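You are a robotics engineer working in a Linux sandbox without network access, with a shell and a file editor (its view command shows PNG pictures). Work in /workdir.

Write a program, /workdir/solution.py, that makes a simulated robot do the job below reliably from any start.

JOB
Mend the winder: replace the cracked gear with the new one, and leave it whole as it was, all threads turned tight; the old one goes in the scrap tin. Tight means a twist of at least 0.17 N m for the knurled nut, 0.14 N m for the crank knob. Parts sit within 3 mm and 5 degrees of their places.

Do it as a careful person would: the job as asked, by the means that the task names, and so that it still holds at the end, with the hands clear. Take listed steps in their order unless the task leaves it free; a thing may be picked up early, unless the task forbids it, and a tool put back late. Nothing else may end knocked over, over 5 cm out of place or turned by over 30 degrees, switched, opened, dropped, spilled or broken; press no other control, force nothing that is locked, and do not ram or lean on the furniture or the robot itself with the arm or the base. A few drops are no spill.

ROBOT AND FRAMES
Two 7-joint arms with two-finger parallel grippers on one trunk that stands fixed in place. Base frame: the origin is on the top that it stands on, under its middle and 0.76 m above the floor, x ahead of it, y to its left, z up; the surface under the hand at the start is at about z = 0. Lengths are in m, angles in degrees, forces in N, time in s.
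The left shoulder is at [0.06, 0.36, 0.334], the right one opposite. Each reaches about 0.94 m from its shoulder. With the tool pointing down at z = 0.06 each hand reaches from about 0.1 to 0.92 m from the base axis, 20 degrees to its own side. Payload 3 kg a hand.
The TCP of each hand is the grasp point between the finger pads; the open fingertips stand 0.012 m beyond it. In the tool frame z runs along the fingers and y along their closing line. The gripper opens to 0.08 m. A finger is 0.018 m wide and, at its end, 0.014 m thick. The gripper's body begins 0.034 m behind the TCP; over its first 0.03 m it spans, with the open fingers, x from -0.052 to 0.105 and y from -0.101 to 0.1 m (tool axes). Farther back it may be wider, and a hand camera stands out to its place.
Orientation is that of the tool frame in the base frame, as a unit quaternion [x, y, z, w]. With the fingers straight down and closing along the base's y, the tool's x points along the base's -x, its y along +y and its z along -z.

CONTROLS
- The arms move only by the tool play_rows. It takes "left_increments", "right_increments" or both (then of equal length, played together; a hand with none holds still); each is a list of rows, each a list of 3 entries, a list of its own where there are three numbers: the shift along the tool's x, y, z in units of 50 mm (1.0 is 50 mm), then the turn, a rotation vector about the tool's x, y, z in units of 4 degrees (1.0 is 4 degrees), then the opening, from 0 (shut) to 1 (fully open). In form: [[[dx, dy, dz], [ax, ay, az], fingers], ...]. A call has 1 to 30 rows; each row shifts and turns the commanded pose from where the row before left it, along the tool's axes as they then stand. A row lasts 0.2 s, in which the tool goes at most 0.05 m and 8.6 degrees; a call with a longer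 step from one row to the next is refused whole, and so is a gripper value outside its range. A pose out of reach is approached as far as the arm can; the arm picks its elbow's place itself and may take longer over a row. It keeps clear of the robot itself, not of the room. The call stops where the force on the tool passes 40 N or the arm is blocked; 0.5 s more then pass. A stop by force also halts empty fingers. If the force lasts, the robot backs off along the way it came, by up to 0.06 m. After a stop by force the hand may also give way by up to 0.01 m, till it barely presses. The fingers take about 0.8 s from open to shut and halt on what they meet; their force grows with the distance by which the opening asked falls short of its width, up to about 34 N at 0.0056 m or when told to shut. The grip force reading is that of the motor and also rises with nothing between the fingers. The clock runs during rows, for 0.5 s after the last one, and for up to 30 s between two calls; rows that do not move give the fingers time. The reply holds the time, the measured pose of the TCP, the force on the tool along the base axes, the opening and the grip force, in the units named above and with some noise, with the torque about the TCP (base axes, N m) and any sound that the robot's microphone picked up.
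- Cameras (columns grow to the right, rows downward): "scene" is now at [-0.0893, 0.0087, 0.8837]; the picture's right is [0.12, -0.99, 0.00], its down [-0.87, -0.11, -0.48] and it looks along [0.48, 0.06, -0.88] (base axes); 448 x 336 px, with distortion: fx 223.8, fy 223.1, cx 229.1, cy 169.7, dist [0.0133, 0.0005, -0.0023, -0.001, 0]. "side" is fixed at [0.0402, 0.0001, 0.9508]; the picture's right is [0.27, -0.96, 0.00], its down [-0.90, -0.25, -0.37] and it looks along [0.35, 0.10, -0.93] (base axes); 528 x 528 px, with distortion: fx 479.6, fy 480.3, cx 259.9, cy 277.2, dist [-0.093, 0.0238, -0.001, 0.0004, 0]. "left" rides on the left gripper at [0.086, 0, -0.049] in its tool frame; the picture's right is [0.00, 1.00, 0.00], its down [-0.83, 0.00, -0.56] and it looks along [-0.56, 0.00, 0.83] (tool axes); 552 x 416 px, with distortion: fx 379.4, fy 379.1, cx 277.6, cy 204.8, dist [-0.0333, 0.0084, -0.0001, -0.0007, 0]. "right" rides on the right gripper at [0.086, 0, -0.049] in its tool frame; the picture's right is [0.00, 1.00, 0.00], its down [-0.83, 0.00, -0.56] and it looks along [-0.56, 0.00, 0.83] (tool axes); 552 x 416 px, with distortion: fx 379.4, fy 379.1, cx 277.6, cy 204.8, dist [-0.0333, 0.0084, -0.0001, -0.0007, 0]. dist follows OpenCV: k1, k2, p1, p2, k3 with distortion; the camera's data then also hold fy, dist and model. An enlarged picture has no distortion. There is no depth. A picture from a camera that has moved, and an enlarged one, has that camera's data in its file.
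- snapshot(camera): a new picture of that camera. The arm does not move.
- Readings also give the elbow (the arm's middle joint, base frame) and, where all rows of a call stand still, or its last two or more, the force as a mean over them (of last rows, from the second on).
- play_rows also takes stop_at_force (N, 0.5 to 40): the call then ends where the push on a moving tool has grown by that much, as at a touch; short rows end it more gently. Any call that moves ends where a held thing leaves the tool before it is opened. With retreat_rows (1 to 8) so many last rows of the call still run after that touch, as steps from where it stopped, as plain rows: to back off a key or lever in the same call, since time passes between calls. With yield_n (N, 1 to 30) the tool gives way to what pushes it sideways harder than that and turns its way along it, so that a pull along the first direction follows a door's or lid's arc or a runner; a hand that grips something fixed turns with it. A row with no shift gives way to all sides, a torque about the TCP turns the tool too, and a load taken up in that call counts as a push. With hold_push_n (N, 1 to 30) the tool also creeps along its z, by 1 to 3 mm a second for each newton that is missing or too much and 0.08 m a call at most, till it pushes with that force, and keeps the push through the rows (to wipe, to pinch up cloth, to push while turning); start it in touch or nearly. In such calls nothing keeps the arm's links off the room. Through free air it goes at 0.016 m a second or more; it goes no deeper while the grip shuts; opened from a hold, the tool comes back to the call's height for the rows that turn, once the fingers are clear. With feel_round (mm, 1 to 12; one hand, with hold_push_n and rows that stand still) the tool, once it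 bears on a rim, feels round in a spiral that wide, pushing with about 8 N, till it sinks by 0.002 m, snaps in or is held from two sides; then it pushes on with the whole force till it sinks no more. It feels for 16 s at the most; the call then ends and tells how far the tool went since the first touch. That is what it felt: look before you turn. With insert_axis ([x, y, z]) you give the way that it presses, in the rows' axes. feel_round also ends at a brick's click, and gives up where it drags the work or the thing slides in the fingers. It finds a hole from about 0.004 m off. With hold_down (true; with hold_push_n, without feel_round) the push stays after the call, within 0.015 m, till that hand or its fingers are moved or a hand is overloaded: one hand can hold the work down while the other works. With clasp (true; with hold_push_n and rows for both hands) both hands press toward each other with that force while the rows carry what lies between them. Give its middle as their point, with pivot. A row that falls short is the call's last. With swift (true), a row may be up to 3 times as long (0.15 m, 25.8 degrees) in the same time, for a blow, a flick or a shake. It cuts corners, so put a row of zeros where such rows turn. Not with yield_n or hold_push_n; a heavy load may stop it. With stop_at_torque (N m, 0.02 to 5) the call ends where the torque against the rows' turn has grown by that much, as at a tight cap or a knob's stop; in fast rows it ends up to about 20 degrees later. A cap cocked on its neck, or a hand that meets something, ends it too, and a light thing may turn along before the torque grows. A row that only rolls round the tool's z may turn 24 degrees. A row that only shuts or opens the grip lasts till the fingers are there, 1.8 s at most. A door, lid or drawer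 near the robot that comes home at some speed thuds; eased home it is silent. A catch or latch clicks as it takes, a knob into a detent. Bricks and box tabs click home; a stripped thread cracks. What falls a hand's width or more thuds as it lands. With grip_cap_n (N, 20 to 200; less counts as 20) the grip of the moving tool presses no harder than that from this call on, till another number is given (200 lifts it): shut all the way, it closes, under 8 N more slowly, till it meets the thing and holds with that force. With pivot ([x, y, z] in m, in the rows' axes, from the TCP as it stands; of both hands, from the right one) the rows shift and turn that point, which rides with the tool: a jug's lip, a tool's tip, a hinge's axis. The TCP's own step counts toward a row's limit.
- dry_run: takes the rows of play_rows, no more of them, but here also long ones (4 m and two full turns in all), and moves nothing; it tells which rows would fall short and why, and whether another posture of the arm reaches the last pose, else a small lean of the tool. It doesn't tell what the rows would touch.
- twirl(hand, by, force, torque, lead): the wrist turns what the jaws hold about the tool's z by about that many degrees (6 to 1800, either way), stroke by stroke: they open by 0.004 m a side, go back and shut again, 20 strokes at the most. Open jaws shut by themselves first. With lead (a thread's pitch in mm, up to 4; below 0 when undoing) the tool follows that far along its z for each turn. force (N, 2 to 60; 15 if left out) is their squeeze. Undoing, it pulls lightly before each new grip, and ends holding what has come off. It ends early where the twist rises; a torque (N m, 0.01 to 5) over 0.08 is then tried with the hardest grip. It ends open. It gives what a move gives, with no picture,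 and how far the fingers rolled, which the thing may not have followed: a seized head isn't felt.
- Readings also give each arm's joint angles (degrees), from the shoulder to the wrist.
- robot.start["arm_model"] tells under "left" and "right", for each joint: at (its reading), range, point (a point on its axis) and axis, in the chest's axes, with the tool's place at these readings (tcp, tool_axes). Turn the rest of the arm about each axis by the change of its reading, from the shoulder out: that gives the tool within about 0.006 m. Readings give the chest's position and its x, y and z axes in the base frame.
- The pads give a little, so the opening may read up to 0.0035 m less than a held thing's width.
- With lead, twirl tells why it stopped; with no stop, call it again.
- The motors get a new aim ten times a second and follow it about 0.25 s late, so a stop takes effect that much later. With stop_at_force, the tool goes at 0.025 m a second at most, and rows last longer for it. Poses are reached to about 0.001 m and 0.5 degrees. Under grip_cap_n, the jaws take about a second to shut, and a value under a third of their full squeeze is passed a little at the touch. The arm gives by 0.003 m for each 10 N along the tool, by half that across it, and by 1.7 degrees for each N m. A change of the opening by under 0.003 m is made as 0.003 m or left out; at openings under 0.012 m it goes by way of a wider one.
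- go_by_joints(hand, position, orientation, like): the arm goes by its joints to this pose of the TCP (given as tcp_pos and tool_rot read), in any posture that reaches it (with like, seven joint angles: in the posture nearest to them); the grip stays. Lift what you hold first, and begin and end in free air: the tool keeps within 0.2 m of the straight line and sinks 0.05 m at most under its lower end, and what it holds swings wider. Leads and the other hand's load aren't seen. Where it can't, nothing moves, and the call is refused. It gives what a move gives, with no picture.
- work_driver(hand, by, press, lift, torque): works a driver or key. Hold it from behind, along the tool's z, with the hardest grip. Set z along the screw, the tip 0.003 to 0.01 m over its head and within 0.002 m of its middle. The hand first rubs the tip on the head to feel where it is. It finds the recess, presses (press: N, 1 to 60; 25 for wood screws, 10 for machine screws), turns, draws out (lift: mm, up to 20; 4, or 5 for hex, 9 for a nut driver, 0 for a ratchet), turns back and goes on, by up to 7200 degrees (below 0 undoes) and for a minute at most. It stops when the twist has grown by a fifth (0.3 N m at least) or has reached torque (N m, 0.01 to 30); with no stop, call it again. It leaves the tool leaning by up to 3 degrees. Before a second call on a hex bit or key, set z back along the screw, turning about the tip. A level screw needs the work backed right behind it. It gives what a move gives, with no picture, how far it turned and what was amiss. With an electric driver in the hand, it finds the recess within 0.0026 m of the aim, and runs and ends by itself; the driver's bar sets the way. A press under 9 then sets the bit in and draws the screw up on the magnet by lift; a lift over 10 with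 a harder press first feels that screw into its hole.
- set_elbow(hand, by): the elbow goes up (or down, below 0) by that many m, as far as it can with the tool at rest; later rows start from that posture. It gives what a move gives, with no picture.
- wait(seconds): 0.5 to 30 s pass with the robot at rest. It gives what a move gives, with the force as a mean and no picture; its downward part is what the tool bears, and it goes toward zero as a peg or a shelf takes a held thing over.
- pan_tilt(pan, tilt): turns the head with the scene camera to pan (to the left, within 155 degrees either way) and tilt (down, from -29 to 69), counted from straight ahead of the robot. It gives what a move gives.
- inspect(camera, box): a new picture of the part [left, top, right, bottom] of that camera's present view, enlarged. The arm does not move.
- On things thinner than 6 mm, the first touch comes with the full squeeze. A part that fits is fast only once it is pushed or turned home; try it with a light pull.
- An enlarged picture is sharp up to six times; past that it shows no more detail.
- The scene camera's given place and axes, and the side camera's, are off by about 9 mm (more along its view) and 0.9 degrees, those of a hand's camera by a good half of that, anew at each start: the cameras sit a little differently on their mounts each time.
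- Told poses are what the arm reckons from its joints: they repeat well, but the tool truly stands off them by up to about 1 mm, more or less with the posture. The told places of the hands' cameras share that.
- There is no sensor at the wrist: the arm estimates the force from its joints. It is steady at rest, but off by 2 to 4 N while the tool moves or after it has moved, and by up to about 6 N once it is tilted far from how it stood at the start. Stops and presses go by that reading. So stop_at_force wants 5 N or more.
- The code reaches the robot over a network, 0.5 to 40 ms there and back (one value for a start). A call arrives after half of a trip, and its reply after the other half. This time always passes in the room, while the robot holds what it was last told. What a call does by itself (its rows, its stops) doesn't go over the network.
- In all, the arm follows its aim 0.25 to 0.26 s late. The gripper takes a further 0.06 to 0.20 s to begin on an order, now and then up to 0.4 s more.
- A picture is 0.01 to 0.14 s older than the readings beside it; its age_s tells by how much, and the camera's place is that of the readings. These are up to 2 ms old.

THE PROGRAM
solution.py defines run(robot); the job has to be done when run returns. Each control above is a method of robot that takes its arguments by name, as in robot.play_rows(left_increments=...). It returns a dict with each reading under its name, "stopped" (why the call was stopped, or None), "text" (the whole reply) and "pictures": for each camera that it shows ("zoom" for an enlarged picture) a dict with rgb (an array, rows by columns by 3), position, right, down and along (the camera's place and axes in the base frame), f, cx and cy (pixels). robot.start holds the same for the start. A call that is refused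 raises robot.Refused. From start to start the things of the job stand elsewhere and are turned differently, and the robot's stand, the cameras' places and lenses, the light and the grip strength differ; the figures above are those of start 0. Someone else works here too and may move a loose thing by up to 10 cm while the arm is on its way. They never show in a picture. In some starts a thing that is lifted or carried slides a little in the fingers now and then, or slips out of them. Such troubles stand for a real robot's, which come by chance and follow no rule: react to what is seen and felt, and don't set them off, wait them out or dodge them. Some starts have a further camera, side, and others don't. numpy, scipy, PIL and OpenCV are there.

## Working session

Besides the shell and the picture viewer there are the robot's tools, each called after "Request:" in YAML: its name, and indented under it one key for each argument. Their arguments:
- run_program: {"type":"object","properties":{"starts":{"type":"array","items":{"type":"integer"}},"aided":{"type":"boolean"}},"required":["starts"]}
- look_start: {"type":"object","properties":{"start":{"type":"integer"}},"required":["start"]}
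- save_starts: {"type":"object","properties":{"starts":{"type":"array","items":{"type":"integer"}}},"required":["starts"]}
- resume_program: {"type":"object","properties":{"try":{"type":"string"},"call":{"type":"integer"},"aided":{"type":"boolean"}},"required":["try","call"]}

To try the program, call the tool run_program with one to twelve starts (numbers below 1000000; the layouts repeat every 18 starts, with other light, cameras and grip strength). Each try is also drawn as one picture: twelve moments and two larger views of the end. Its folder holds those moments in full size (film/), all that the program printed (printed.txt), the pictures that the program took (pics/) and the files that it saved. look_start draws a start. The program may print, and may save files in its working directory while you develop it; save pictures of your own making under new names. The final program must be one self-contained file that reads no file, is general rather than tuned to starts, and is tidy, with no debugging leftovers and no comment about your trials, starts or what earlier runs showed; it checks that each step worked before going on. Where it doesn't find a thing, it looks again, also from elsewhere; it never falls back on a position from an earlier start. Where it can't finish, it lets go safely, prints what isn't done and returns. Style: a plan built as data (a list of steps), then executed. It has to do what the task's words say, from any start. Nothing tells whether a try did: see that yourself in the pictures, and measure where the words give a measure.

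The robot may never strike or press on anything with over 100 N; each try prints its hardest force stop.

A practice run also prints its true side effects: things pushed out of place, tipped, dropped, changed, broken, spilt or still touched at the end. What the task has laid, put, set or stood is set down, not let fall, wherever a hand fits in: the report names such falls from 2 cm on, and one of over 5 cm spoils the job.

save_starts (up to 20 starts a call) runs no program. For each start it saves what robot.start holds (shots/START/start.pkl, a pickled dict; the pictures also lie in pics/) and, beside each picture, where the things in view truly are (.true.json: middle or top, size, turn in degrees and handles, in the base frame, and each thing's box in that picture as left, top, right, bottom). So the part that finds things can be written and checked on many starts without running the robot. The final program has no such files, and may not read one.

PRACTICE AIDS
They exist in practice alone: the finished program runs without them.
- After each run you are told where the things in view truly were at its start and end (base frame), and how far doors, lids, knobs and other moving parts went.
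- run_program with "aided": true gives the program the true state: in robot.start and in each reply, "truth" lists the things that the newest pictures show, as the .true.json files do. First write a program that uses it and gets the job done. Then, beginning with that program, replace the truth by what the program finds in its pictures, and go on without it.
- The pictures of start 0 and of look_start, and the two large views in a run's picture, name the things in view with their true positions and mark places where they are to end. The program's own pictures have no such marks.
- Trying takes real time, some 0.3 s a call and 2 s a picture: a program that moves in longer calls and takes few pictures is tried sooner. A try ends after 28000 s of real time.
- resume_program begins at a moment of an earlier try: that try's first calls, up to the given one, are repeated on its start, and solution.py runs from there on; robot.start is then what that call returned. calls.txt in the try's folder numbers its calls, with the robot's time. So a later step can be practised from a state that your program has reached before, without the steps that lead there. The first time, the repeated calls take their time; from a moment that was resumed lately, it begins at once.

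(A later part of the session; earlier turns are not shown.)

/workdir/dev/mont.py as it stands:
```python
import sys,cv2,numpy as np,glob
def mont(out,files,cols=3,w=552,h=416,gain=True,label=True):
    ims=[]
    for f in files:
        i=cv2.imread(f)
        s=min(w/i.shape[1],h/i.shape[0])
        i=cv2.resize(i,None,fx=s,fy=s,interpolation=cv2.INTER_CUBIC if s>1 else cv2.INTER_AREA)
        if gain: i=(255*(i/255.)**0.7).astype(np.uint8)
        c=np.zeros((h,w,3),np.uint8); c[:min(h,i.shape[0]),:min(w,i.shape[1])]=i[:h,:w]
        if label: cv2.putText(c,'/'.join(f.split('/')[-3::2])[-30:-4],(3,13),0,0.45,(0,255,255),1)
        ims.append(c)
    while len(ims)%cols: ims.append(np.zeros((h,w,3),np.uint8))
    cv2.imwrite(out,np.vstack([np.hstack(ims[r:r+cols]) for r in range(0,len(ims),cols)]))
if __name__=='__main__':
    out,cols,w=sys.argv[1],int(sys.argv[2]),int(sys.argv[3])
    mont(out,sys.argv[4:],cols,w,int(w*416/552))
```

Request:
run_program:
  starts: [0,5,11]
  aided: true

```text
start 0: the program ran to its end; ended at 199 s after 134 calls; force stops 0; side effects: none; picture: runs/012_start0/film.png
truly, at the start (base frame, m): large gear middle [0.355, 0.13, 0.047], turned -90.0 degrees; new gear middle [0.295, -0.07, 0.018], turned -90.0 degrees; bridge plate middle [0.355, 0.18, 0.051], turned -90.0 degrees; crank middle [0.355, 0.105, 0.081], turned -90.0 degrees; winding cone middle [0.355, 0.244, 0.105], turned -90.0 degrees; knurled nut middle [0.355, 0.312, 0.062], turned -90.0 degrees; knurled nut middle [0.355, 0.048, 0.062], turned -90.0 degrees; crank knob middle [0.355, 0.13, 0.08], turned -90.0 degrees; cracked gear middle [0.355, 0.201, 0.034], turned -90.0 degrees; scrap tin top [0.445, -0.095, 0.012], turned -90.0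 degrees; clip jaw middle [0.838, 0.113, 0.346], turned to 1.9 degrees (shut -18.0, open 28.0); steel clip middle [0.847, 0.123, 0.338], turned -92.0 degrees; bottle cap middle [0.659, 0.555, 0.185], turned -78.0 degrees; winder leaflet middle [0.659, 0.078, 0.133], turned -90.0 degrees; phone charger middle [0.81, -0.154, 0.126], turned -90.0 degrees; aerial cable end middle [0.831, 0.217, 0.363]
truly, at the end (base frame, m): large gear middle [0.355, 0.13, 0.047], turned -90.0 degrees; small gear middle [0.356, 0.244, 0.047], turned -90.0 degrees; new gear middle [0.295, -0.07, 0.018], turned -90.0 degrees; bridge plate middle [0.356, 0.18, 0.051], turned -90.0 degrees; crank middle [0.356, 0.105, 0.081], turned -89.0 degrees; winding cone middle [0.49, 0.21, 0.056], turned -90.0 degrees; knurled nut middle [0.356, 0.312, 0.062], turned -106.0 degrees; knurled nut middle [0.355, 0.048, 0.062], turned -90.0 degrees; crank knob middle [0.355, 0.13, 0.08], turned -66.0 degrees; cracked gear middle [0.356, 0.201, 0.034], turned -90.0 degrees; scrap tin top [0.445, -0.095, 0.012], turned -90.0 degrees; winder base middle [0.356, 0.18, 0.068], turned -90.0 degrees; work board middle [0.375, 0.18, 0.004], turned -90.0 degrees; sewing thread middle [0.58, 0.272, 0.002]; threaded needle middle [0.599, 0.298, 0.001], turned -63.0 degrees; bottle cap middle [0.659, 0.555, 0.185], turned -78.0 degrees
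truly, parts that move: clip jaw turns from -18 (shut) to 28 (open) degrees: 1.9 at the start, 1.9 to 1.9 on the way, 1.9 at the end
5 [0.354  0.3121 0.0706] [-2.4 -1.1  0.7]  []
tight t172 y-24.4 cmd-25.0 M [-0.07 -0.31  0.31] op 0.0238 18.4 [0.3542 0.3121 0.0706] [-1.6 -0.3  0.3]  []
tight t174 y-29.6 cmd-30.0 M [-0.07 -0.26  0.14] op 0.0238 18.8 [0.3545 0.3121 0.0707] [-1.4 -0.5  0.6]  []
tight t175 y-34.8 cmd-35.0 M [-0.08 -0.07  0.08] op 0.0241 20.1 [0.3543 0.3122 0.0709] [-0.7 -0.5  1.7]  []
   TRUE bridge plate [0.355, 0.18, 0.051] [0.296, 0.036, 0.01] -90.0 0 [0.046, 0.056]
   TRUE knurled nut [0.356, 0.312, 0.062] [0.025, 0.025, 0.012] -101.0 0 [0.056, 0.068]
   TRUE knurled nut [0.355, 0.048, 0.062] [0.025, 0.025, 0.012] -90.0 0 [0.056, 0.068]
released t177 y-34.8 cmd-35.0 M [-0.03 -0.14 -0.06] op 0.0342 0.0 [0.3543 0.3121 0.0705] [-0.9  0.2  2.4]  []
free- t179 y65.0 cmd65.0 M [-0.15  0.    0.03] op 0.0342 0.0 [0.3556 0.3105 0.0705] [-0.3  0.2  0.8]  []
shut34 t181 y65.0 cmd65.0 M [-0.27 -0.04  0.05] op 0.0235 34.0 [0.3549 0.3106 0.0716] [-2.1  2.5  2.2]  []
tight34 t182 y62.7 cmd62.0 M [-0.42 -0.21  0.24] op 0.0235 33.6 [0.3547 0.3102 0.0716] [0.2 1.9 1.6]  []
tight34 t183 y59.6 cmd59.0 M [-0.07 -0.02  0.3 ] op 0.0235 34.5 [0.3545 0.3102 0.0716] [-0.9 -0.8  1.2]  []
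tight34 t185 y56.5 cmd56.0 M [-0.11  0.1   0.41] op 0.0235 33.9 [0.3544 0.3101 0.0716] [0.6 0.7 1.2]  []
tight34 t186 y53.4 cmd53.0 M [-0.08 -0.05  0.37] op 0.0238 34.1 [0.3544 0.3102 0.0715] [0.9 0.2 0.7]  []
tight34 t187 y50.3 cmd50.0 M [-0.12 -0.34  0.36] op 0.0238 34.6 [0.3542 0.3103 0.0714] [-0.8  0.9  1.6]  []
tight34 t188 y47.5 cmd47.0 M [-0.06 -0.27  0.26] op 0.0241 34.1 [0.3541 0.3104 0.0714] [-1.6  0.3  2.1]  []
tight34 t190 y44.4 cmd44.0 M [-0.29 -0.28 -0.02] op 0.0241 33.7 [0.354  0.3104 0.0714] [-1.4  0.5  3.7]  []
tight34 t191 y41.1 cmd41.0 M [-0.3  -0.14 -0.02] op 0.0241 34.1 [0.3539 0.3105 0.0714] [-1.5  1.3  2.1]  []
slip34 t193 y21.6 cmd21.0 M [-0.21 -0.07  0.32] op 0.0238 34.2 [0.3537 0.3111 0.0716] [-0.6 -0.9  2.2]  []
slip34 t194 y1.3 cmd1.0 M [ 0.08 -0.08  0.17] op 0.0235 33.6 [0.3532 0.3119 0.0716] [-1.1  0.5  2.2]  []
slip34 t196 y-18.8 cmd-19.0 M [-0.26 -0.02  0.04] op 0.0241 33.9 [0.3532 0.3124 0.0715] [-0.5 -0.1  2.1]  []
   TRUE bridge plate [0.356, 0.18, 0.051] [0.296, 0.036, 0.01] -90.0 0 [0.046, 0.056]
   TRUE knurled nut [0.356, 0.312, 0.062] [0.025, 0.025, 0.012] -106.0 0 [0.056, 0.068]
   TRUE knurled nut [0.355, 0.048, 0.062] [0.025, 0.025, 0.012] -90.0 0 [0.056, 0.068]
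released t198 y-18.8 cmd-19.0 M [-0.1  -0.04  0.05] op 0.0339 0.2 [0.3531 0.3124 0.0715] [-0.1 -0.1  1.5]  []

start 5: the program ran to its end; ended at 202 s after 134 calls; force stops 0; side effects: none; picture: runs/012_start5/film.png
truly, at the start (base frame, m): large gear middle [0.355, 0.08, 0.047], turned -90.0 degrees; new gear middle [0.295, -0.12, 0.018], turned -90.0 degrees; bridge plate middle [0.355, 0.13, 0.051], turned -90.0 degrees; crank middle [0.355, 0.055, 0.081], turned -90.0 degrees; winding cone middle [0.355, 0.194, 0.105], turned -90.0 degrees; knurled nut middle [0.355, 0.262, 0.062], turned -90.0 degrees; knurled nut middle [0.355, -0.002, 0.062], turned -90.0 degrees; crank knob middle [0.355, 0.08, 0.08], turned -90.0 degrees; cracked gear middle [0.355, 0.151, 0.034], turned -90.0 degrees; scrap tin top [0.445, -0.145, 0.012], turned -90.0 degrees; bottle cap middle [0.659, 0.505, 0.185], turned -78.0 degrees; butterfly ornament middle [0.845, 0.353, 0.295], turned -90.0 degrees; water bottle middle [0.659, 0.505, 0.094], turned -78.0 degrees; aerial cable end middle [0.831, 0.167, 0.363]; scrap tin middle [0.445, -0.145, 0.019], turned -90.0 degrees; clip jaw middle [0.838, 0.063, 0.346], turned to 1.9 degrees (shut -18.0, open 28.0)
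truly, at the end (base frame, m): large gear middle [0.355, 0.079, 0.047], turned -90.0 degrees; small gear middle [0.355, 0.193, 0.047], turned -90.0 degrees; new gear middle [0.295, -0.12, 0.018], turned -90.0 degrees; bridge plate middle [0.355, 0.129, 0.051], turned -90.0 degrees; crank middle [0.355, 0.055, 0.081], turned -89.0 degrees; winding cone middle [0.49, 0.16, 0.056], turned -90.0 degrees; knurled nut middle [0.355, 0.261, 0.062], turned -107.0 degrees; knurled nut middle [0.355, -0.003, 0.062], turned -90.0 degrees; crank knob middle [0.355, 0.079, 0.08], turned -66.0 degrees; cracked gear middle [0.355, 0.15, 0.034], turned -90.0 degrees; scrap tin top [0.445, -0.145, 0.012], turned -90.0 degrees; winder base middle [0.355, 0.129, 0.068], turned -90.0 degrees; work board middle [0.375, 0.13, 0.004], turned -90.0 degrees; bottle cap middle [0.659, 0.505, 0.185], turned -78.0 degrees; crumpled tissue middle [0.618, 0.421, 0.008], its own corners [[0.61, 0.445, 0.0], [0.6, 0.409, 0.0], [0.625, 0.401, 0.0], [0.641, 0.437, 0.0]], 56% lying open; winder leaflet middle [0.666, 0.091, 0.133], turned -89.0 degrees
truly, parts that move: clip jaw turns from -18 (shut) to 28 (open) degrees: 1.9 at the start, 1.9 to 1.9 on the way, 1.9 at the end
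 18.6 [0.3535 0.2621 0.0704] [-1.3 -0.2 -2.7]  []
tight t175 y-24.7 cmd-25.0 M [-0.23 -0.13  0.31] op 0.0238 18.2 [0.3533 0.2623 0.0704] [-1.2 -0.3 -1.6]  []
tight t177 y-29.9 cmd-30.0 M [ 0.08 -0.16  0.17] op 0.0239 18.9 [0.3538 0.2622 0.0705] [-1.2  0.2 -3.1]  []
tight t178 y-34.8 cmd-35.0 M [ 0.17 -0.31  0.2 ] op 0.0244 20.4 [0.3546 0.2619 0.0707] [-1.8 -2.  -1.7]  []
   TRUE bridge plate [0.355, 0.129, 0.051] [0.296, 0.036, 0.01] -90.0 0 [0.046, 0.056]
   TRUE knurled nut [0.355, 0.261, 0.062] [0.025, 0.025, 0.012] -99.0 0 [0.056, 0.068]
   TRUE knurled nut [0.355, -0.003, 0.062] [0.025, 0.025, 0.012] -90.0 0 [0.056, 0.068]
released t179 y-34.7 cmd-35.0 M [ 0.11 -0.27  0.07] op 0.0343 0.0 [0.3545 0.2619 0.0707] [-1.6 -0.3 -1.6]  []
free- t182 y65.0 cmd65.0 M [0.12 0.03 0.19] op 0.0343 0.0 [0.3542 0.2603 0.0709] [ 0.8 -0.7 -2.5]  []
shut34 t183 y65.0 cmd65.0 M [0.27 0.06 0.3 ] op 0.0235 37.0 [0.3541 0.2604 0.0708] [ 0.7  0.  -2.4]  []
tight34 t184 y62.4 cmd62.0 M [ 0.13 -0.07  0.59] op 0.0237 36.5 [0.354  0.2604 0.0708] [ 0.6 -0.2 -2.7]  []
tight34 t186 y59.6 cmd59.0 M [0.08 0.1  0.51] op 0.0237 37.5 [0.354  0.2604 0.0708] [ 1.7  0.9 -1.6]  []
tight34 t187 y56.7 cmd56.0 M [-0.06 -0.04  0.41] op 0.0237 36.8 [0.3539 0.2604 0.0708] [ 0.2 -0.6 -1.3]  []
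tight34 t188 y53.4 cmd53.0 M [ 0.08 -0.05  0.53] op 0.0237 36.9 [0.3538 0.2605 0.0708] [-0.7  0.9 -0.6]  []
tight34 t190 y50.6 cmd50.0 M [-0.1  -0.11  0.42] op 0.0238 37.1 [0.3538 0.2605 0.0708] [-0.4  0.7 -0.2]  []
tight34 t191 y47.5 cmd47.0 M [0.25 0.07 0.21] op 0.0239 37.2 [0.3537 0.2605 0.0708] [-0.7  0.7 -0.7]  []
tight34 t192 y44.6 cmd44.0 M [-0.15 -0.37  0.19] op 0.0239 37.5 [0.3537 0.2605 0.0708] [-2.1  1.9 -0.9]  []
tight34 t194 y41.5 cmd41.0 M [ 0.11 -0.41  0.18] op 0.0239 37.1 [0.3537 0.2605 0.0708] [-2.1  2.  -1.4]  []
slip34 t195 y21.4 cmd21.0 M [ 0.18 -0.38  0.23] op 0.0237 36.7 [0.3536 0.2611 0.0706] [-0.5 -0.6 -0.3]  []
slip34 t197 y1.2 cmd1.0 M [0.23 0.06 0.25] op 0.0237 37.7 [0.3533 0.2615 0.0706] [ 0.7 -0.2 -1.1]  []
slip34 t199 y-18.8 cmd-19.0 M [-0.04 -0.15  0.21] op 0.0239 36.8 [0.3533 0.2618 0.0707] [-2.  -1.8  0.1]  []
   TRUE bridge plate [0.355, 0.129, 0.051] [0.296, 0.036, 0.01] -90.0 0 [0.046, 0.056]
   TRUE knurled nut [0.355, 0.261, 0.062] [0.025, 0.025, 0.012] -107.0 0 [0.056, 0.068]
   TRUE knurled nut [0.355, -0.003, 0.062] [0.025, 0.025, 0.012] -90.0 0 [0.056, 0.068]
released t200 y-18.8 cmd-19.0 M [ 0.11 -0.19  0.14] op 0.034 0.1 [0.3533 0.2618 0.0707] [-1.1 -0.5 -1. ]  []

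start 11: the program ran to its end; ended at 199 s after 134 calls; force stops 0; side effects: none; picture: runs/012_start11/film.png
truly, at the start (base frame, m): large gear middle [0.305, 0.08, 0.047], turned -90.0 degrees; new gear middle [0.245, -0.12, 0.018], turned -90.0 degrees; bridge plate middle [0.305, 0.13, 0.051], turned -90.0 degrees; crank middle [0.305, 0.055, 0.081], turned -90.0 degrees; winding cone middle [0.305, 0.194, 0.105], turned -90.0 degrees; knurled nut middle [0.305, 0.262, 0.062], turned -90.0 degrees; knurled nut middle [0.305, -0.002, 0.062], turned -90.0 degrees; crank knob middle [0.305, 0.08, 0.08], turned -90.0 degrees; cracked gear middle [0.305, 0.151, 0.034], turned -90.0 degrees; scrap tin top [0.395, -0.145, 0.012], turned -90.0 degrees; adapter plug middle [0.777, -0.225, 0.279], turned -90.0 degrees; string loop middle [0.798, -0.067, 0.439]; adapter cord middle [0.779, -0.221, 0.23]; adapter switch middle [0.771, -0.202, 0.16], slid to -0.0 (shut 0.0, open 0.002); clip jaw middle [0.788, 0.063, 0.346], turned to 1.9 degrees (shut -18.0, open 28.0); steel clip middle [0.796, 0.073, 0.338], turned -92.0 degrees
truly, at the end (base frame, m): large gear middle [0.305, 0.08, 0.047], turned -90.0 degrees; small gear middle [0.305, 0.194, 0.047], turned -90.0 degrees; new gear middle [0.245, -0.12, 0.018], turned -90.0 degrees; bridge plate middle [0.305, 0.13, 0.051], turned -90.0 degrees; crank middle [0.305, 0.055, 0.081], turned -89.0 degrees; winding cone middle [0.441, 0.16, 0.056], turned -90.0 degrees; knurled nut middle [0.305, 0.262, 0.062], turned -106.0 degrees; knurled nut middle [0.305, -0.002, 0.062], turned -90.0 degrees; crank knob middle [0.305, 0.08, 0.08], turned -66.0 degrees; cracked gear middle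 [0.305, 0.151, 0.034], turned -90.0 degrees; scrap tin top [0.395, -0.145, 0.012], turned -90.0 degrees; winder base middle [0.305, 0.13, 0.068], turned -90.0 degrees; work board middle [0.325, 0.13, 0.004], turned -90.0 degrees; bottle cap middle [0.609, 0.505, 0.185], turned -78.0 degrees; crumpled tissue middle [0.568, 0.421, 0.008], its own corners [[0.56, 0.445, 0.0], [0.55, 0.409, 0.0], [0.575, 0.401, 0.0], [0.591, 0.437, 0.0]], 56% lying open; winder leaflet middle [0.615, 0.095, 0.133], turned -91.0 degrees
truly, parts that move: adapter switch slides from 0 (shut) to 2 (open) mm: -0 at the start, -0 to -0 on the way, -0 at the end; clip jaw turns from -18 (shut) to 28 (open) degrees: 1.9 at the start, 1.9 to 1.9 on the way, 1.9 at the end
.3039 0.2624 0.0704] [-0.4 -0.8 -1.2]  []
tight t172 y-24.6 cmd-25.0 M [ 0.15 -0.27  0.14] op 0.0238 17.6 [0.304  0.2624 0.0704] [-0.5 -0.9  0.3]  []
tight t174 y-29.6 cmd-30.0 M [ 0.22 -0.11  0.11] op 0.0241 18.8 [0.3035 0.2629 0.0705] [-2.7  0.3 -0.5]  []
tight t175 y-34.6 cmd-35.0 M [ 0.2   0.1  -0.08] op 0.0243 19.4 [0.3042 0.2627 0.0704] [-1.3 -2.2  0.7]  []
   TRUE bridge plate [0.305, 0.13, 0.051] [0.296, 0.036, 0.01] -90.0 0 [0.046, 0.056]
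   TRUE knurled nut [0.305, 0.262, 0.062] [0.025, 0.025, 0.012] -98.0 0 [0.056, 0.068]
   TRUE knurled nut [0.305, -0.002, 0.062] [0.025, 0.025, 0.012] -90.0 0 [0.056, 0.068]
released t176 y-34.6 cmd-35.0 M [ 0.23 -0.13 -0.03] op 0.0343 0.1 [0.3034 0.2621 0.0703] [-1.7 -0.9 -0.3]  []
free- t179 y65.2 cmd65.0 M [-0.1  -0.19 -0.09] op 0.0343 0.1 [0.3041 0.2601 0.071 ] [-1.9  0.3 -1.8]  []
shut34 t180 y65.2 cmd65.0 M [-0.16 -0.16 -0.09] op 0.0235 39.1 [0.3042 0.2601 0.071 ] [-2.   0.  -1.5]  []
tight34 t182 y62.3 cmd62.0 M [ 0.05 -0.27  0.06] op 0.0235 38.8 [0.3041 0.2602 0.071 ] [-2.1 -3.  -1. ]  []
tight34 t183 y59.5 cmd59.0 M [0.05 0.07 0.17] op 0.0237 38.7 [0.304  0.2603 0.071 ] [-0.1  0.7 -1.6]  []
tight34 t184 y56.6 cmd56.0 M [-0.12 -0.01  0.24] op 0.0237 39.2 [0.304  0.2605 0.071 ] [-1.3 -2.2 -1.4]  []
tight34 t186 y53.5 cmd53.0 M [-0.16 -0.09 -0.05] op 0.0237 39.7 [0.304  0.2606 0.071 ] [ 0.4  0.5 -0.6]  []
tight34 t187 y50.7 cmd50.0 M [-0.28 -0.24  0.1 ] op 0.0238 38.8 [0.3039 0.2606 0.071 ] [-1.2  0.3 -0.6]  []
tight34 t188 y47.4 cmd47.0 M [-0.11 -0.16  0.32] op 0.0239 38.9 [0.3038 0.2606 0.071 ] [-0.5  1.7 -1. ]  []
tight34 t190 y44.4 cmd44.0 M [-0.05  0.06  0.16] op 0.0241 38.8 [0.3037 0.2606 0.0709] [-0.6  0.6 -0.3]  []
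tight34 t191 y41.1 cmd41.0 M [ 0.06 -0.19 -0.01] op 0.0241 39.3 [0.3038 0.2609 0.0708] [-1.7  0.3 -1.2]  []
slip34 t193 y21.6 cmd21.0 M [-0.21 -0.37  0.02] op 0.0237 39.2 [0.3035 0.2614 0.0708] [-1.8 -0.6  0.1]  []
slip34 t194 y1.0 cmd1.0 M [ 0.18 -0.18 -0.19] op 0.0235 39.1 [0.3035 0.2622 0.0707] [ 0.  -0.5  0.2]  []
slip34 t196 y-18.8 cmd-19.0 M [-0.01 -0.04 -0.01] op 0.0241 38.7 [0.3035 0.2627 0.0708] [1.4 0.6 0.1]  []
   TRUE bridge plate [0.305, 0.13, 0.051] [0.296, 0.036, 0.01] -90.0 0 [0.046, 0.056]
   TRUE knurled nut [0.305, 0.262, 0.062] [0.025, 0.025, 0.012] -106.0 0 [0.056, 0.068]
   TRUE knurled nut [0.305, -0.002, 0.062] [0.025, 0.025, 0.012] -90.0 0 [0.056, 0.068]
released t198 y-18.8 cmd-19.0 M [ 0.24 -0.09  0.03] op 0.0341 0.0 [0.3035 0.2627 0.0707] [-0.5 -1.1  0.1]  []
```

```bash
cd /workdir; cut -c1-150 runs/012_start0/printed.txt | sed 's/  \[\]//' ; echo; grep -E "TRUE (crank knob|knurled nut)" runs/012_start5/printed.txt runs/012_start11/printed.txt | cut -c1-130
```

```text
cone t8 y0.0 cmd0.0 M [-0.08 -0.2   0.23] op 0.0357 33.4 [0.355  0.2441 0.1341] [-0.5  0.8  0.8]
open t22 y89.9 cmd90.0 M [-0.1  -0.06  0.23] op 0.0336 0.0 [0.3551 0.1294 0.0847] [-1.   0.2  2. ]
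free+ t24 y99.9 cmd100.0 M [-0.23 -0.01  0.19] op 0.0336 0.0 [0.3549 0.1295 0.0849] [-1.1  1.1  1.3]
shut t25 y100.0 cmd100.0 M [-0.25  0.01  0.22] op 0.0238 34.0 [0.3547 0.1295 0.0849] [-1.6  1.3  1.4]
undo t26 y101.7 cmd102.0 M [-0.14  0.04  0.  ] op 0.0235 34.3 [0.3548 0.1294 0.0849] [-1.5 -0.2  1.1]
undo t28 y103.6 cmd104.0 M [-0.15 -0.02 -0.05] op 0.0235 33.2 [0.3548 0.1294 0.0849] [-2.5  0.2  1. ]
undo t29 y105.7 cmd106.0 M [-0.19  0.06 -0.06] op 0.0235 33.9 [0.3548 0.1294 0.0849] [-1.3  0.3  2.4]
undo t30 y107.7 cmd108.0 M [-0.11  0.04 -0.11] op 0.0235 34.5 [0.3549 0.1294 0.085 ] [-1.3  0.3  2.1]
undo t32 y109.7 cmd110.0 M [ 0.    0.05 -0.16] op 0.0235 33.9 [0.3549 0.1293 0.085 ] [-1.  -0.6  2.3]
undo t33 y111.6 cmd112.0 M [ 0.02 -0.06 -0.21] op 0.0235 33.9 [0.3549 0.1293 0.085 ] [-1.5 -1.   1.2]
undo t34 y113.7 cmd114.0 M [-0.16 -0.19 -0.08] op 0.0235 33.9 [0.355  0.1293 0.085 ] [-2.  -0.1  1.2]
undo t36 y115.5 cmd116.0 M [-0.23 -0.06 -0.04] op 0.0235 34.2 [0.355  0.1294 0.085 ] [-0.3  0.5  1.6]
undo100 t38 y216.2 cmd216.0 M [-0.32 -0.3   0.08] op 0.0235 33.7 [0.3555 0.1305 0.0853] [-1.7  4.3  2.9]
   TRUE large gear [0.355, 0.13, 0.047] [0.097, 0.097, 0.045] -90.0 0 [0.024, 0.069]
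   TRUE crank knob [0.355, 0.13, 0.08] [0.025, 0.025, 0.019] 22.0 0 [0.07, 0.089]
released t39 y216.2 cmd216.0 M [-0.21 -0.31  0.05] op 0.0336 0.1 [0.3555 0.1295 0.084 ] [-1.6  0.6  1.1]
free- t40 y205.9 cmd206.0 M [-0.22 -0.1   0.  ] op 0.0336 0.1 [0.3551 0.1293 0.0839] [-0.2  2.1  1.7]
shut20 t42 y206.0 cmd206.0 M [-0.14 -0.06 -0.01] op 0.0244 19.0 [0.3547 0.1301 0.0841] [-0.2  5.   0.5]
tight t44 y201.2 cmd201.0 M [-0.06 -0.08  0.06] op 0.0244 19.1 [0.3547 0.1301 0.0841] [-0.2  1.3  2. ]
tight t45 y196.2 cmd196.0 M [-0.15 -0.1  -0.03] op 0.0244 19.4 [0.3547 0.1301 0.0841] [0.  3.8 1.8]
tight t46 y191.0 cmd191.0 M [-0.12 -0.23  0.08] op 0.0244 20.2 [0.3547 0.13   0.0841] [-2.3  3.7  2. ]
tight t47 y186.0 cmd186.0 M [-0.03 -0.18  0.22] op 0.0244 19.5 [0.3547 0.13   0.0841] [-0.7  2.9  1.8]
tight t49 y181.0 cmd181.0 M [-0.02 -0.06  0.11] op 0.0244 19.6 [0.3547 0.13   0.0841] [-0.1  0.1  1.2]
tight t50 y176.1 cmd176.0 M [-0.07 -0.29 -0.01] op 0.0244 19.8 [0.3547 0.13   0.084 ] [-1.7  0.2  2.5]
tight t51 y171.1 cmd171.0 M [-0.25 -0.1   0.04] op 0.0244 19.5 [0.3547 0.13   0.084 ] [-0.8  1.4  1.3]
tight t53 y166.1 cmd166.0 M [-0.2  -0.14  0.04] op 0.0244 19.8 [0.3547 0.1301 0.084 ] [-1.3  1.8  0.5]
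tight t54 y161.1 cmd161.0 M [-0.14 -0.19  0.06] op 0.0244 20.2 [0.3547 0.13   0.084 ] [-0.9  5.1  1.6]
tight t56 y156.2 cmd156.0 M [-0.19 -0.33  0.04] op 0.0244 19.7 [0.3547 0.13   0.084 ] [-2.4  1.4  1.2]
tight t57 y151.2 cmd151.0 M [-0.04 -0.23  0.03] op 0.0244 19.4 [0.3547 0.13   0.084 ] [-1.9  0.2  0.7]
tight t59 y146.0 cmd146.0 M [-0.11 -0.37  0.  ] op 0.0244 19.3 [0.3547 0.13   0.084 ] [-2.7  1.1  0.7]
tight t61 y141.1 cmd141.0 M [-0.08 -0.26  0.12] op 0.0244 19.3 [0.3547 0.13   0.084 ] [-1.8  0.6 -1.6]
tight t62 y136.3 cmd136.0 M [-0.02  0.09 -0.06] op 0.0244 19.2 [0.3547 0.13   0.084 ] [ 0.2  0.4 -2.8]
tight t63 y131.1 cmd131.0 M [ 0.15  0.06 -0.06] op 0.0244 19.6 [0.3547 0.13   0.084 ] [-0.9 -0.9 -1.5]
tight t65 y126.3 cmd126.0 M [-0.13  0.04  0.04] op 0.0244 19.8 [0.3547 0.13   0.0839] [-0.5  1.4 -3.2]
tight t66 y121.2 cmd121.0 M [-0.09  0.    0.06] op 0.0244 19.5 [0.3547 0.13   0.0839] [-0.1  1.3 -2.4]
tight t67 y116.1 cmd116.0 M [-0.13 -0.12  0.13] op 0.0244 19.4 [0.3547 0.13   0.0839] [-0.1  1.1 -2.3]
tight t68 y111.3 cmd111.0 M [-0.07 -0.17  0.17] op 0.0244 19.4 [0.3547 0.13   0.0839] [-1.4  0.8 -2. ]
tight t70 y106.3 cmd106.0 M [-0.09 -0.26  0.24] op 0.0244 19.3 [0.3547 0.13   0.0839] [-0.8  1.6 -1.8]
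tight t71 y101.3 cmd101.0 M [-0.05 -0.27  0.18] op 0.0244 19.5 [0.3547 0.13   0.0843] [-1.5  2.2 -0.9]
tight t72 y96.3 cmd96.0 M [ 0.02 -0.21  0.12] op 0.0241 19.0 [0.3547 0.1301 0.0847] [-2.3  0.7  0.8]
tight t74 y91.0 cmd91.0 M [ 0.06 -0.13  0.09] op 0.0241 18.5 [0.3547 0.1301 0.0851] [0.  0.2 1.7]
tight t76 y86.3 cmd86.0 M [ 0.04 -0.12  0.11] op 0.0238 17.2 [0.3547 0.1301 0.0852] [-1.  -1.   0.7]
tight t78 y81.5 cmd81.0 M [-0.1  -0.36  0.19] op 0.0238 17.9 [0.3547 0.1302 0.0852] [-2.3  4.3  2.1]
tight t79 y76.6 cmd76.0 M [-0.1  -0.14  0.26] op 0.0238 17.7 [0.3547 0.13   0.0851] [-2.   3.6  4.3]
tight t80 y71.4 cmd71.0 M [-0.12 -0.05  0.22] op 0.0238 18.2 [0.3546 0.1298 0.0851] [-1.1  3.5  4.4]
tight t82 y66.2 cmd66.0 M [-0.28 -0.26  0.11] op 0.0241 19.4 [0.3546 0.1292 0.085 ] [-1.2  0.8  1.8]
tight t83 y61.4 cmd61.0 M [-0.15 -0.32  0.09] op 0.0244 19.7 [0.3548 0.1297 0.085 ] [-4.9  0.1  3.2]
tight t84 y56.5 cmd56.0 M [-0.11 -0.2   0.  ] op 0.0244 19.5 [0.3548 0.1297 0.085 ] [-1.4  0.2  0.9]
   TRUE large gear [0.355, 0.13, 0.047] [0.097, 0.097, 0.045] -90.0 0 [0.024, 0.069]
   TRUE crank knob [0.355, 0.13, 0.08] [0.025, 0.025, 0.019] -90.0 0 [0.07, 0.089]
released t86 y55.9 cmd56.0 M [-0.11 -0.17 -0.15] op 0.0342 0.0 [0.3548 0.1297 0.085 ] [-1.2  0.2  0.7]
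free- t89 y200.1 cmd200.0 M [-0.17 -0.17  0.08] op 0.0342 0.1 [0.3548 0.1298 0.0847] [-2.6  1.6  0.9]
shut34 t90 y200.1 cmd200.0 M [-0.19 -0.15  0.08] op 0.0235 34.4 [0.3548 0.1298 0.0847] [-2.4  1.7  1. ]
tight34 t91 y197.4 cmd197.0 M [-0.07  0.01  0.27] op 0.0235 34.2 [0.3548 0.1299 0.0847] [-0.4  0.8  0.7]
tight34 t93 y194.4 cmd194.0 M [-0.19 -0.1   0.39] op 0.0235 34.0 [0.3548 0.1298 0.0847] [-0.9  0.4  1.1]
tight34 t94 y191.8 cmd191.0 M [-0.06 -0.05  0.45] op 0.0235 34.3 [0.3548 0.1299 0.0847] [0.4 0.  1.6]
tight34 t95 y188.7 cmd188.0 M [-0.27 -0.05  0.43] op 0.0238 34.5 [0.3548 0.1298 0.0847] [0.2 2.  0.8]
tight34 t97 y185.8 cmd185.0 M [-0.07 -0.05  0.45] op 0.0238 34.1 [0.3548 0.1298 0.0847] [-0.5  0.8  1.6]
tight34 t98 y182.5 cmd182.0 M [-0.29 -0.18  0.35] op 0.0241 34.5 [0.3547 0.1298 0.0847] [0.  2.  0.8]
tight34 t99 y179.7 cmd179.0 M [ 0.14 -0.14  0.39] op 0.0241 34.2 [0.3548 0.1298 0.0847] [ 0.5 -0.1  0.4]
tight34 t100 y176.6 cmd176.0 M [-0.06 -0.1   0.3 ] op 0.0241 33.7 [0.3547 0.1298 0.0847] [-0.9  0.1  1.4]
slip34 t102 y156.5 cmd156.0 M [-0.22 -0.1   0.43] op 0.0238 33.9 [0.3549 0.1297 0.0847] [-0.4 -0.4  1. ]
slip34 t104 y136.1 cmd136.0 M [-0.05 -0.14  0.21] op 0.0235 34.2 [0.3549 0.1296 0.0844] [-1.8 -3.4  2.4]
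slip34 t105 y116.7 cmd116.0 M [-0.16 -0.12  0.15] op 0.0241 34.0 [0.3545 0.1299 0.0843] [-2.2  1.2  1.1]
   TRUE large gear [0.355, 0.13, 0.047] [0.097, 0.097, 0.045] -90.0 0 [0.024, 0.069]
   TRUE bridge plate [0.355, 0.18, 0.051] [0.296, 0.036, 0.01] -90.0 0 [0.046, 0.056]
   TRUE crank knob [0.355, 0.13, 0.08] [0.025, 0.025, 0.019] -90.0 0 [0.07, 0.089]
released t106 y116.1 cmd116.0 M [-0.19 -0.07  0.06] op 0.0339 0.0 [0.3555 0.1299 0.0845] [-0.3  0.5  0. ]
free+ t108 y110.0 cmd110.0 M [-0.2  -0.14 -0.04] op 0.0339 0.0 [0.3551 0.1305 0.0843] [-0.3  1.3  1.5]
shut t109 y110.0 cmd110.0 M [-0.19 -0.03 -0.06] op 0.0238 34.2 [0.3547 0.1304 0.0842] [-1.8 -0.3  1.6]
undo t111 y112.6 cmd113.0 M [-0.13 -0.1  -0.27] op 0.0238 33.9 [0.3547 0.1304 0.0842] [-3.4 -0.8  0.8]
undo t112 y115.6 cmd116.0 M [-0.18 -0.06 -0.28] op 0.0238 34.3 [0.3547 0.1304 0.0842] [-5.  -0.4  2.1]
undo t113 y118.7 cmd119.0 M [-0.11 -0.08 -0.18] op 0.0238 34.0 [0.3547 0.1305 0.0842] [-4.3  0.2  1.6]
undo t115 y121.7 cmd122.0 M [-0.19 -0.23 -0.12] op 0.0238 33.9 [0.3547 0.1305 0.0842] [-4.9  0.   2.3]
undo t116 y124.5 cmd125.0 M [-0.09 -0.26  0.  ] op 0.0238 33.7 [0.3548 0.1305 0.0842] [-5.2  0.6  3.2]
undo t117 y127.8 cmd128.0 M [-0.16  0.07  0.05] op 0.0238 34.0 [0.3548 0.1304 0.0842] [-4.1 -0.7  1.8]
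undo t118 y131.1 cmd131.0 M [-0.1   0.07  0.1 ] op 0.0238 34.0 [0.3548 0.1304 0.0843] [-4.2 -0.2  1.9]
undo t120 y133.8 cmd134.0 M [-0.19  0.11  0.1 ] op 0.0238 33.9 [0.3548 0.1304 0.0843] [-4.4  0.7  1.1]
   TRUE large gear [0.355, 0.13, 0.047] [0.097, 0.097, 0.045] -90.0 0 [0.024, 0.069]
   TRUE bridge plate [0.355, 0.18, 0.051] [0.296, 0.036, 0.01] -90.0 0 [0.046, 0.056]
   TRUE crank knob [0.355, 0.13, 0.08] [0.025, 0.025, 0.019] -65.0 0 [0.07, 0.089]
released t121 y133.8 cmd134.0 M [ 0.27 -0.08  0.06] op 0.0336 0.0 [0.3553 0.1304 0.0847] [-1.1 -1.7  0.3]
left nut t129 y14.4 cmd14.5 M [-0.21  0.02  0.01] op 0.0336 0.1 [0.3542 0.312  0.0709] [-0.8  0.8  3. ]
free+ t131 y-20.0 cmd-20.0 M [-0.1  -0.13 -0.03] op 0.0336 0.0 [0.3532 0.3127 0.0702] [-0.9 -1.6  2.1]
shut t132 y-19.9 cmd-20.0 M [-0.32 -0.04  0.03] op 0.0238 33.8 [0.3532 0.3126 0.0702] [-1.2 -2.4  3.3]
undo t134 y-18.1 cmd-18.0 M [-0.37 -0.05 -0.15] op 0.0235 34.2 [0.3533 0.3126 0.0702] [-3.7 -1.2  0.9]
undo t135 y-15.8 cmd-16.0 M [-0.42 -0.01 -0.07] op 0.0235 34.0 [0.3534 0.3125 0.0703] [-2.9 -0.8  0.5]
undo t137 y-14.0 cmd-14.0 M [ 0.09 -0.25  0.02] op 0.0235 33.7 [0.3533 0.3124 0.0704] [-2.3 -0.9  1. ]
undo t138 y-12.0 cmd-12.0 M [-0.13 -0.27 -0.02] op 0.0235 34.1 [0.3533 0.3124 0.0704] [-2.9 -0.9  1.4]
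undo t140 y-10.0 cmd-10.0 M [-0.19 -0.1  -0.07] op 0.0235 33.5 [0.3533 0.3123 0.0704] [-1.   1.6  0.9]
undo t141 y-7.8 cmd-8.0 M [-0.07 -0.25  0.  ] op 0.0235 34.6 [0.3533 0.3123 0.0704] [-2.   0.1  1.8]
undone t143 y59.8 cmd60.0 M [-0.1   0.05  0.08] op 0.0235 34.3 [0.3541 0.3107 0.0703] [-1.  -1.1  1.8]
   TRUE knurled nut [0.355, 0.312, 0.062] [0.025, 0.025, 0.012] -13.0 0 [0.056, 0.068]
   TRUE knurled nut [0.355, 0.048, 0.062] [0.025, 0.025, 0.012] -90.0 0 [0.056, 0.068]
released t145 y59.8 cmd60.0 M [-0.08 -0.1   0.1 ] op 0.0336 0.1 [0.3543 0.3108 0.0706] [0.1 0.8 1.5]
free- t147 y65.2 cmd65.0 M [-0.29 -0.08  0.1 ] op 0.0336 0.0 [0.3543 0.3108 0.0703] [-0.3  2.3  1. ]
shut20 t148 y65.2 cmd65.0 M [-0.31 -0.1   0.08] op 0.0238 18.8 [0.3544 0.3108 0.0703] [-0.2  2.2  1. ]
tight t149 y60.2 cmd60.0 M [-0.25 -0.29  0.07] op 0.0238 18.7 [0.3543 0.3109 0.0703] [-1.7 -0.5  1.4]
tight t151 y55.2 cmd55.0 M [-0.2  -0.17  0.03] op 0.0238 18.9 [0.3542 0.3109 0.0703] [-1.   0.5  0.9]
tight t153 y50.0 cmd50.0 M [-0.15 -0.28  0.09] op 0.0238 18.8 [0.3541 0.311  0.0702] [-1.5 -0.7 -2.1]
tight t154 y45.2 cmd45.0 M [-0.17 -0.24  0.08] op 0.0238 19.1 [0.354  0.3111 0.0702] [-1.8 -0.4 -1.6]
tight t155 y40.2 cmd40.0 M [-0.01 -0.26  0.05] op 0.0238 18.8 [0.3539 0.3112 0.0702] [-1.9 -0.6 -1.6]
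tight t157 y35.2 cmd35.0 M [-0.09 -0.18  0.03] op 0.0238 18.9 [0.354  0.3111 0.0702] [-2.3 -1.2 -0.9]
tight t158 y30.4 cmd30.0 M [-0.18 -0.01  0.04] op 0.0238 18.9 [0.3539 0.3112 0.0702] [ 0.5  2.7 -3.2]
tight t159 y25.3 cmd25.0 M [-0.05 -0.07 -0.08] op 0.0238 18.9 [0.3539 0.3113 0.0702] [-0.4  0.5 -3.4]
tight t161 y20.3 cmd20.0 M [-0.07 -0.1  -0.05] op 0.0238 19.0 [0.3539 0.3114 0.0702] [-2.6  0.8 -2.4]
tight t162 y15.2 cmd15.0 M [-0.17 -0.17 -0.02] op 0.0238 19.1 [0.3538 0.3115 0.0702] [-0.8  4.8 -4.3]
tight t163 y10.1 cmd10.0 M [-0.07 -0.1  -0.04] op 0.0238 18.6 [0.3538 0.3116 0.0702] [-1.1 -0.4 -3.1]
tight t164 y5.1 cmd5.0 M [-0.17 -0.02  0.12] op 0.0238 18.6 [0.3538 0.3117 0.0704] [-1.4 -0.2 -2.7]
tight t166 y0.5 cmd0.0 M [-0.19 -0.04  0.07] op 0.0238 19.1 [0.3538 0.3117 0.0704] [-0.9  4.3 -3.6]
tight t167 y-4.8 cmd-5.0 M [-0.1  -0.08  0.03] op 0.0238 18.1 [0.3538 0.3118 0.0704] [-1.2  3.7 -3.3]
tight t168 y-10.1 cmd-10.0 M [ 0.2  -0.06 -0.02] op 0.0238 18.7 [0.3539 0.312  0.0704] [-1.  -0.6 -3. ]
tight t170 y-14.7 cmd-15.0 M [-0.06 -0.26  0.04] op 0.0238 18.9 [0.3539 0.312  0.0705] [-3.3  1.2 -2.6]
tight t171 y-19.6 cmd-20.0 M [ 0.07 -0.29  0.1 ] op 0.0238 18.5 [0.354  0.3121 0.0706] [-2.4 -1.1  0.7]
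tight t172 y-24.4 cmd-25.0 M [-0.07 -0.31  0.31] op 0.0238 18.4 [0.3542 0.3121 0.0706] [-1.6 -0.3  0.3]
tight t174 y-29.6 cmd-30.0 M [-0.07 -0.26  0.14] op 0.0238 18.8 [0.3545 0.3121 0.0707] [-1.4 -0.5  0.6]
tight t175 y-34.8 cmd-35.0 M [-0.08 -0.07  0.08] op 0.0241 20.1 [0.3543 0.3122 0.0709] [-0.7 -0.5  1.7]
   TRUE bridge plate [0.355, 0.18, 0.051] [0.296, 0.036, 0.01] -90.0 0 [0.046, 0.056]
   TRUE knurled nut [0.356, 0.312, 0.062] [0.025, 0.025, 0.012] -101.0 0 [0.056, 0.068]
   TRUE knurled nut [0.355, 0.048, 0.062] [0.025, 0.025, 0.012] -90.0 0 [0.056, 0.068]
released t177 y-34.8 cmd-35.0 M [-0.03 -0.14 -0.06] op 0.0342 0.0 [0.3543 0.3121 0.0705] [-0.9  0.2  2.4]
free- t179 y65.0 cmd65.0 M [-0.15  0.    0.03] op 0.0342 0.0 [0.3556 0.3105 0.0705] [-0.3  0.2  0.8]
shut34 t181 y65.0 cmd65.0 M [-0.27 -0.04  0.05] op 0.0235 34.0 [0.3549 0.3106 0.0716] [-2.1  2.5  2.2]
tight34 t182 y62.7 cmd62.0 M [-0.42 -0.21  0.24] op 0.0235 33.6 [0.3547 0.3102 0.0716] [0.2 1.9 1.6]
tight34 t183 y59.6 cmd59.0 M [-0.07 -0.02  0.3 ] op 0.0235 34.5 [0.3545 0.3102 0.0716] [-0.9 -0.8  1.2]
tight34 t185 y56.5 cmd56.0 M [-0.11  0.1   0.41] op 0.0235 33.9 [0.3544 0.3101 0.0716] [0.6 0.7 1.2]
tight34 t186 y53.4 cmd53.0 M [-0.08 -0.05  0.37] op 0.0238 34.1 [0.3544 0.3102 0.0715] [0.9 0.2 0.7]
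tight34 t187 y50.3 cmd50.0 M [-0.12 -0.34  0.36] op 0.0238 34.6 [0.3542 0.3103 0.0714] [-0.8  0.9  1.6]
tight34 t188 y47.5 cmd47.0 M [-0.06 -0.27  0.26] op 0.0241 34.1 [0.3541 0.3104 0.0714] [-1.6  0.3  2.1]
tight34 t190 y44.4 cmd44.0 M [-0.29 -0.28 -0.02] op 0.0241 33.7 [0.354  0.3104 0.0714] [-1.4  0.5  3.7]
tight34 t191 y41.1 cmd41.0 M [-0.3  -0.14 -0.02] op 0.0241 34.1 [0.3539 0.3105 0.0714] [-1.5  1.3  2.1]
slip34 t193 y21.6 cmd21.0 M [-0.21 -0.07  0.32] op 0.0238 34.2 [0.3537 0.3111 0.0716] [-0.6 -0.9  2.2]
slip34 t194 y1.3 cmd1.0 M [ 0.08 -0.08  0.17] op 0.0235 33.6 [0.3532 0.3119 0.0716] [-1.1  0.5  2.2]
slip34 t196 y-18.8 cmd-19.0 M [-0.26 -0.02  0.04] op 0.0241 33.9 [0.3532 0.3124 0.0715] [-0.5 -0.1  2.1]
   TRUE bridge plate [0.356, 0.18, 0.051] [0.296, 0.036, 0.01] -90.0 0 [0.046, 0.056]
   TRUE knurled nut [0.356, 0.312, 0.062] [0.025, 0.025, 0.012] -106.0 0 [0.056, 0.068]
   TRUE knurled nut [0.355, 0.048, 0.062] [0.025, 0.025, 0.012] -90.0 0 [0.056, 0.068]
released t198 y-18.8 cmd-19.0 M [-0.1  -0.04  0.05] op 0.0339 0.2 [0.3531 0.3124 0.0715] [-0.1 -0.1  1.5]

runs/012_start5/printed.txt:   TRUE crank knob [0.355, 0.08, 0.08] [0.025, 0.025, 0.019] 21.0 0 [0.07, 0.089]
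runs/012_start5/printed.txt:   TRUE crank knob [0.355, 0.08, 0.08] [0.025, 0.025, 0.019] -90.0 0 [0.07, 0.089]
runs/012_start5/printed.txt:   TRUE crank knob [0.355, 0.08, 0.08] [0.025, 0.025, 0.019] -90.0 0 [0.07, 0.089]
runs/012_start5/printed.txt:   TRUE crank knob [0.355, 0.08, 0.08] [0.025, 0.025, 0.019] -66.0 0 [0.07, 0.089]
runs/012_start5/printed.txt:   TRUE knurled nut [0.355, 0.262, 0.062] [0.025, 0.025, 0.012] -13.0 0 [0.056, 0.068]
runs/012_start5/printed.txt:   TRUE knurled nut [0.355, -0.002, 0.062] [0.025, 0.025, 0.012] -90.0 0 [0.056, 0.068]
runs/012_start5/printed.txt:   TRUE knurled nut [0.355, 0.261, 0.062] [0.025, 0.025, 0.012] -99.0 0 [0.056, 0.068]
runs/012_start5/printed.txt:   TRUE knurled nut [0.355, -0.003, 0.062] [0.025, 0.025, 0.012] -90.0 0 [0.056, 0.068]
runs/012_start5/printed.txt:   TRUE knurled nut [0.355, 0.261, 0.062] [0.025, 0.025, 0.012] -107.0 0 [0.056, 0.068]
runs/012_start5/printed.txt:   TRUE knurled nut [0.355, -0.003, 0.062] [0.025, 0.025, 0.012] -90.0 0 [0.056, 0.068]
runs/012_start11/printed.txt:   TRUE crank knob [0.305, 0.08, 0.08] [0.025, 0.025, 0.019] 22.0 0 [0.07, 0.089]
runs/012_start11/printed.txt:   TRUE crank knob [0.305, 0.08, 0.08] [0.025, 0.025, 0.019] -90.0 0 [0.07, 0.089]
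runs/012_start11/printed.txt:   TRUE crank knob [0.305, 0.08, 0.08] [0.025, 0.025, 0.019] -90.0 0 [0.07, 0.089]
runs/012_start11/printed.txt:   TRUE crank knob [0.305, 0.08, 0.08] [0.025, 0.025, 0.019] -66.0 0 [0.07, 0.089]
runs/012_start11/printed.txt:   TRUE knurled nut [0.305, 0.262, 0.062] [0.025, 0.025, 0.012] -13.0 0 [0.056, 0.068]
runs/012_start11/printed.txt:   TRUE knurled nut [0.305, -0.002, 0.062] [0.025, 0.025, 0.012] -90.0 0 [0.056, 0.068]
runs/012_start11/printed.txt:   TRUE knurled nut [0.305, 0.262, 0.062] [0.025, 0.025, 0.012] -98.0 0 [0.056, 0.068]
runs/012_start11/printed.txt:   TRUE knurled nut [0.305, -0.002, 0.062] [0.025, 0.025, 0.012] -90.0 0 [0.056, 0.068]
runs/012_start11/printed.txt:   TRUE knurled nut [0.305, 0.262, 0.062] [0.025, 0.025, 0.012] -106.0 0 [0.056, 0.068]
runs/012_start11/printed.txt:   TRUE knurled nut [0.305, -0.002, 0.062] [0.025, 0.025, 0.012] -90.0 0 [0.056, 0.068]
```

```bash
cd /workdir
ls runs/007_start0 runs/007_start8 | grep png | tr '\n' ' '; python3 dev/mont.py v/a.png 4 480 runs/007_start0/cal{0,1,2,3,4,5,6,7,8,9}.png runs/007_start8/cal{0,5}.png
```

```text
cal0.png cal1.png cal2.png cal3.png cal4.png cal5.png cal6.png cal7.png cal8.png cal9.png cone0.png conehand.png crank0.png crank1.png film.png knobhand.png knobpark.png new0.png nutR0.png rod0.png stub0.png tin0.png cal0.png cal1.png cal2.png cal3.png cal4.png cal5.png cal6.png cal7.png cal8.png cal9.png cone0.png conehand.png crank0.png crank1.png film.png knobhand.png knobpark.png new0.png nutR0.png rod0.png stub0.png tin0.png 
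```

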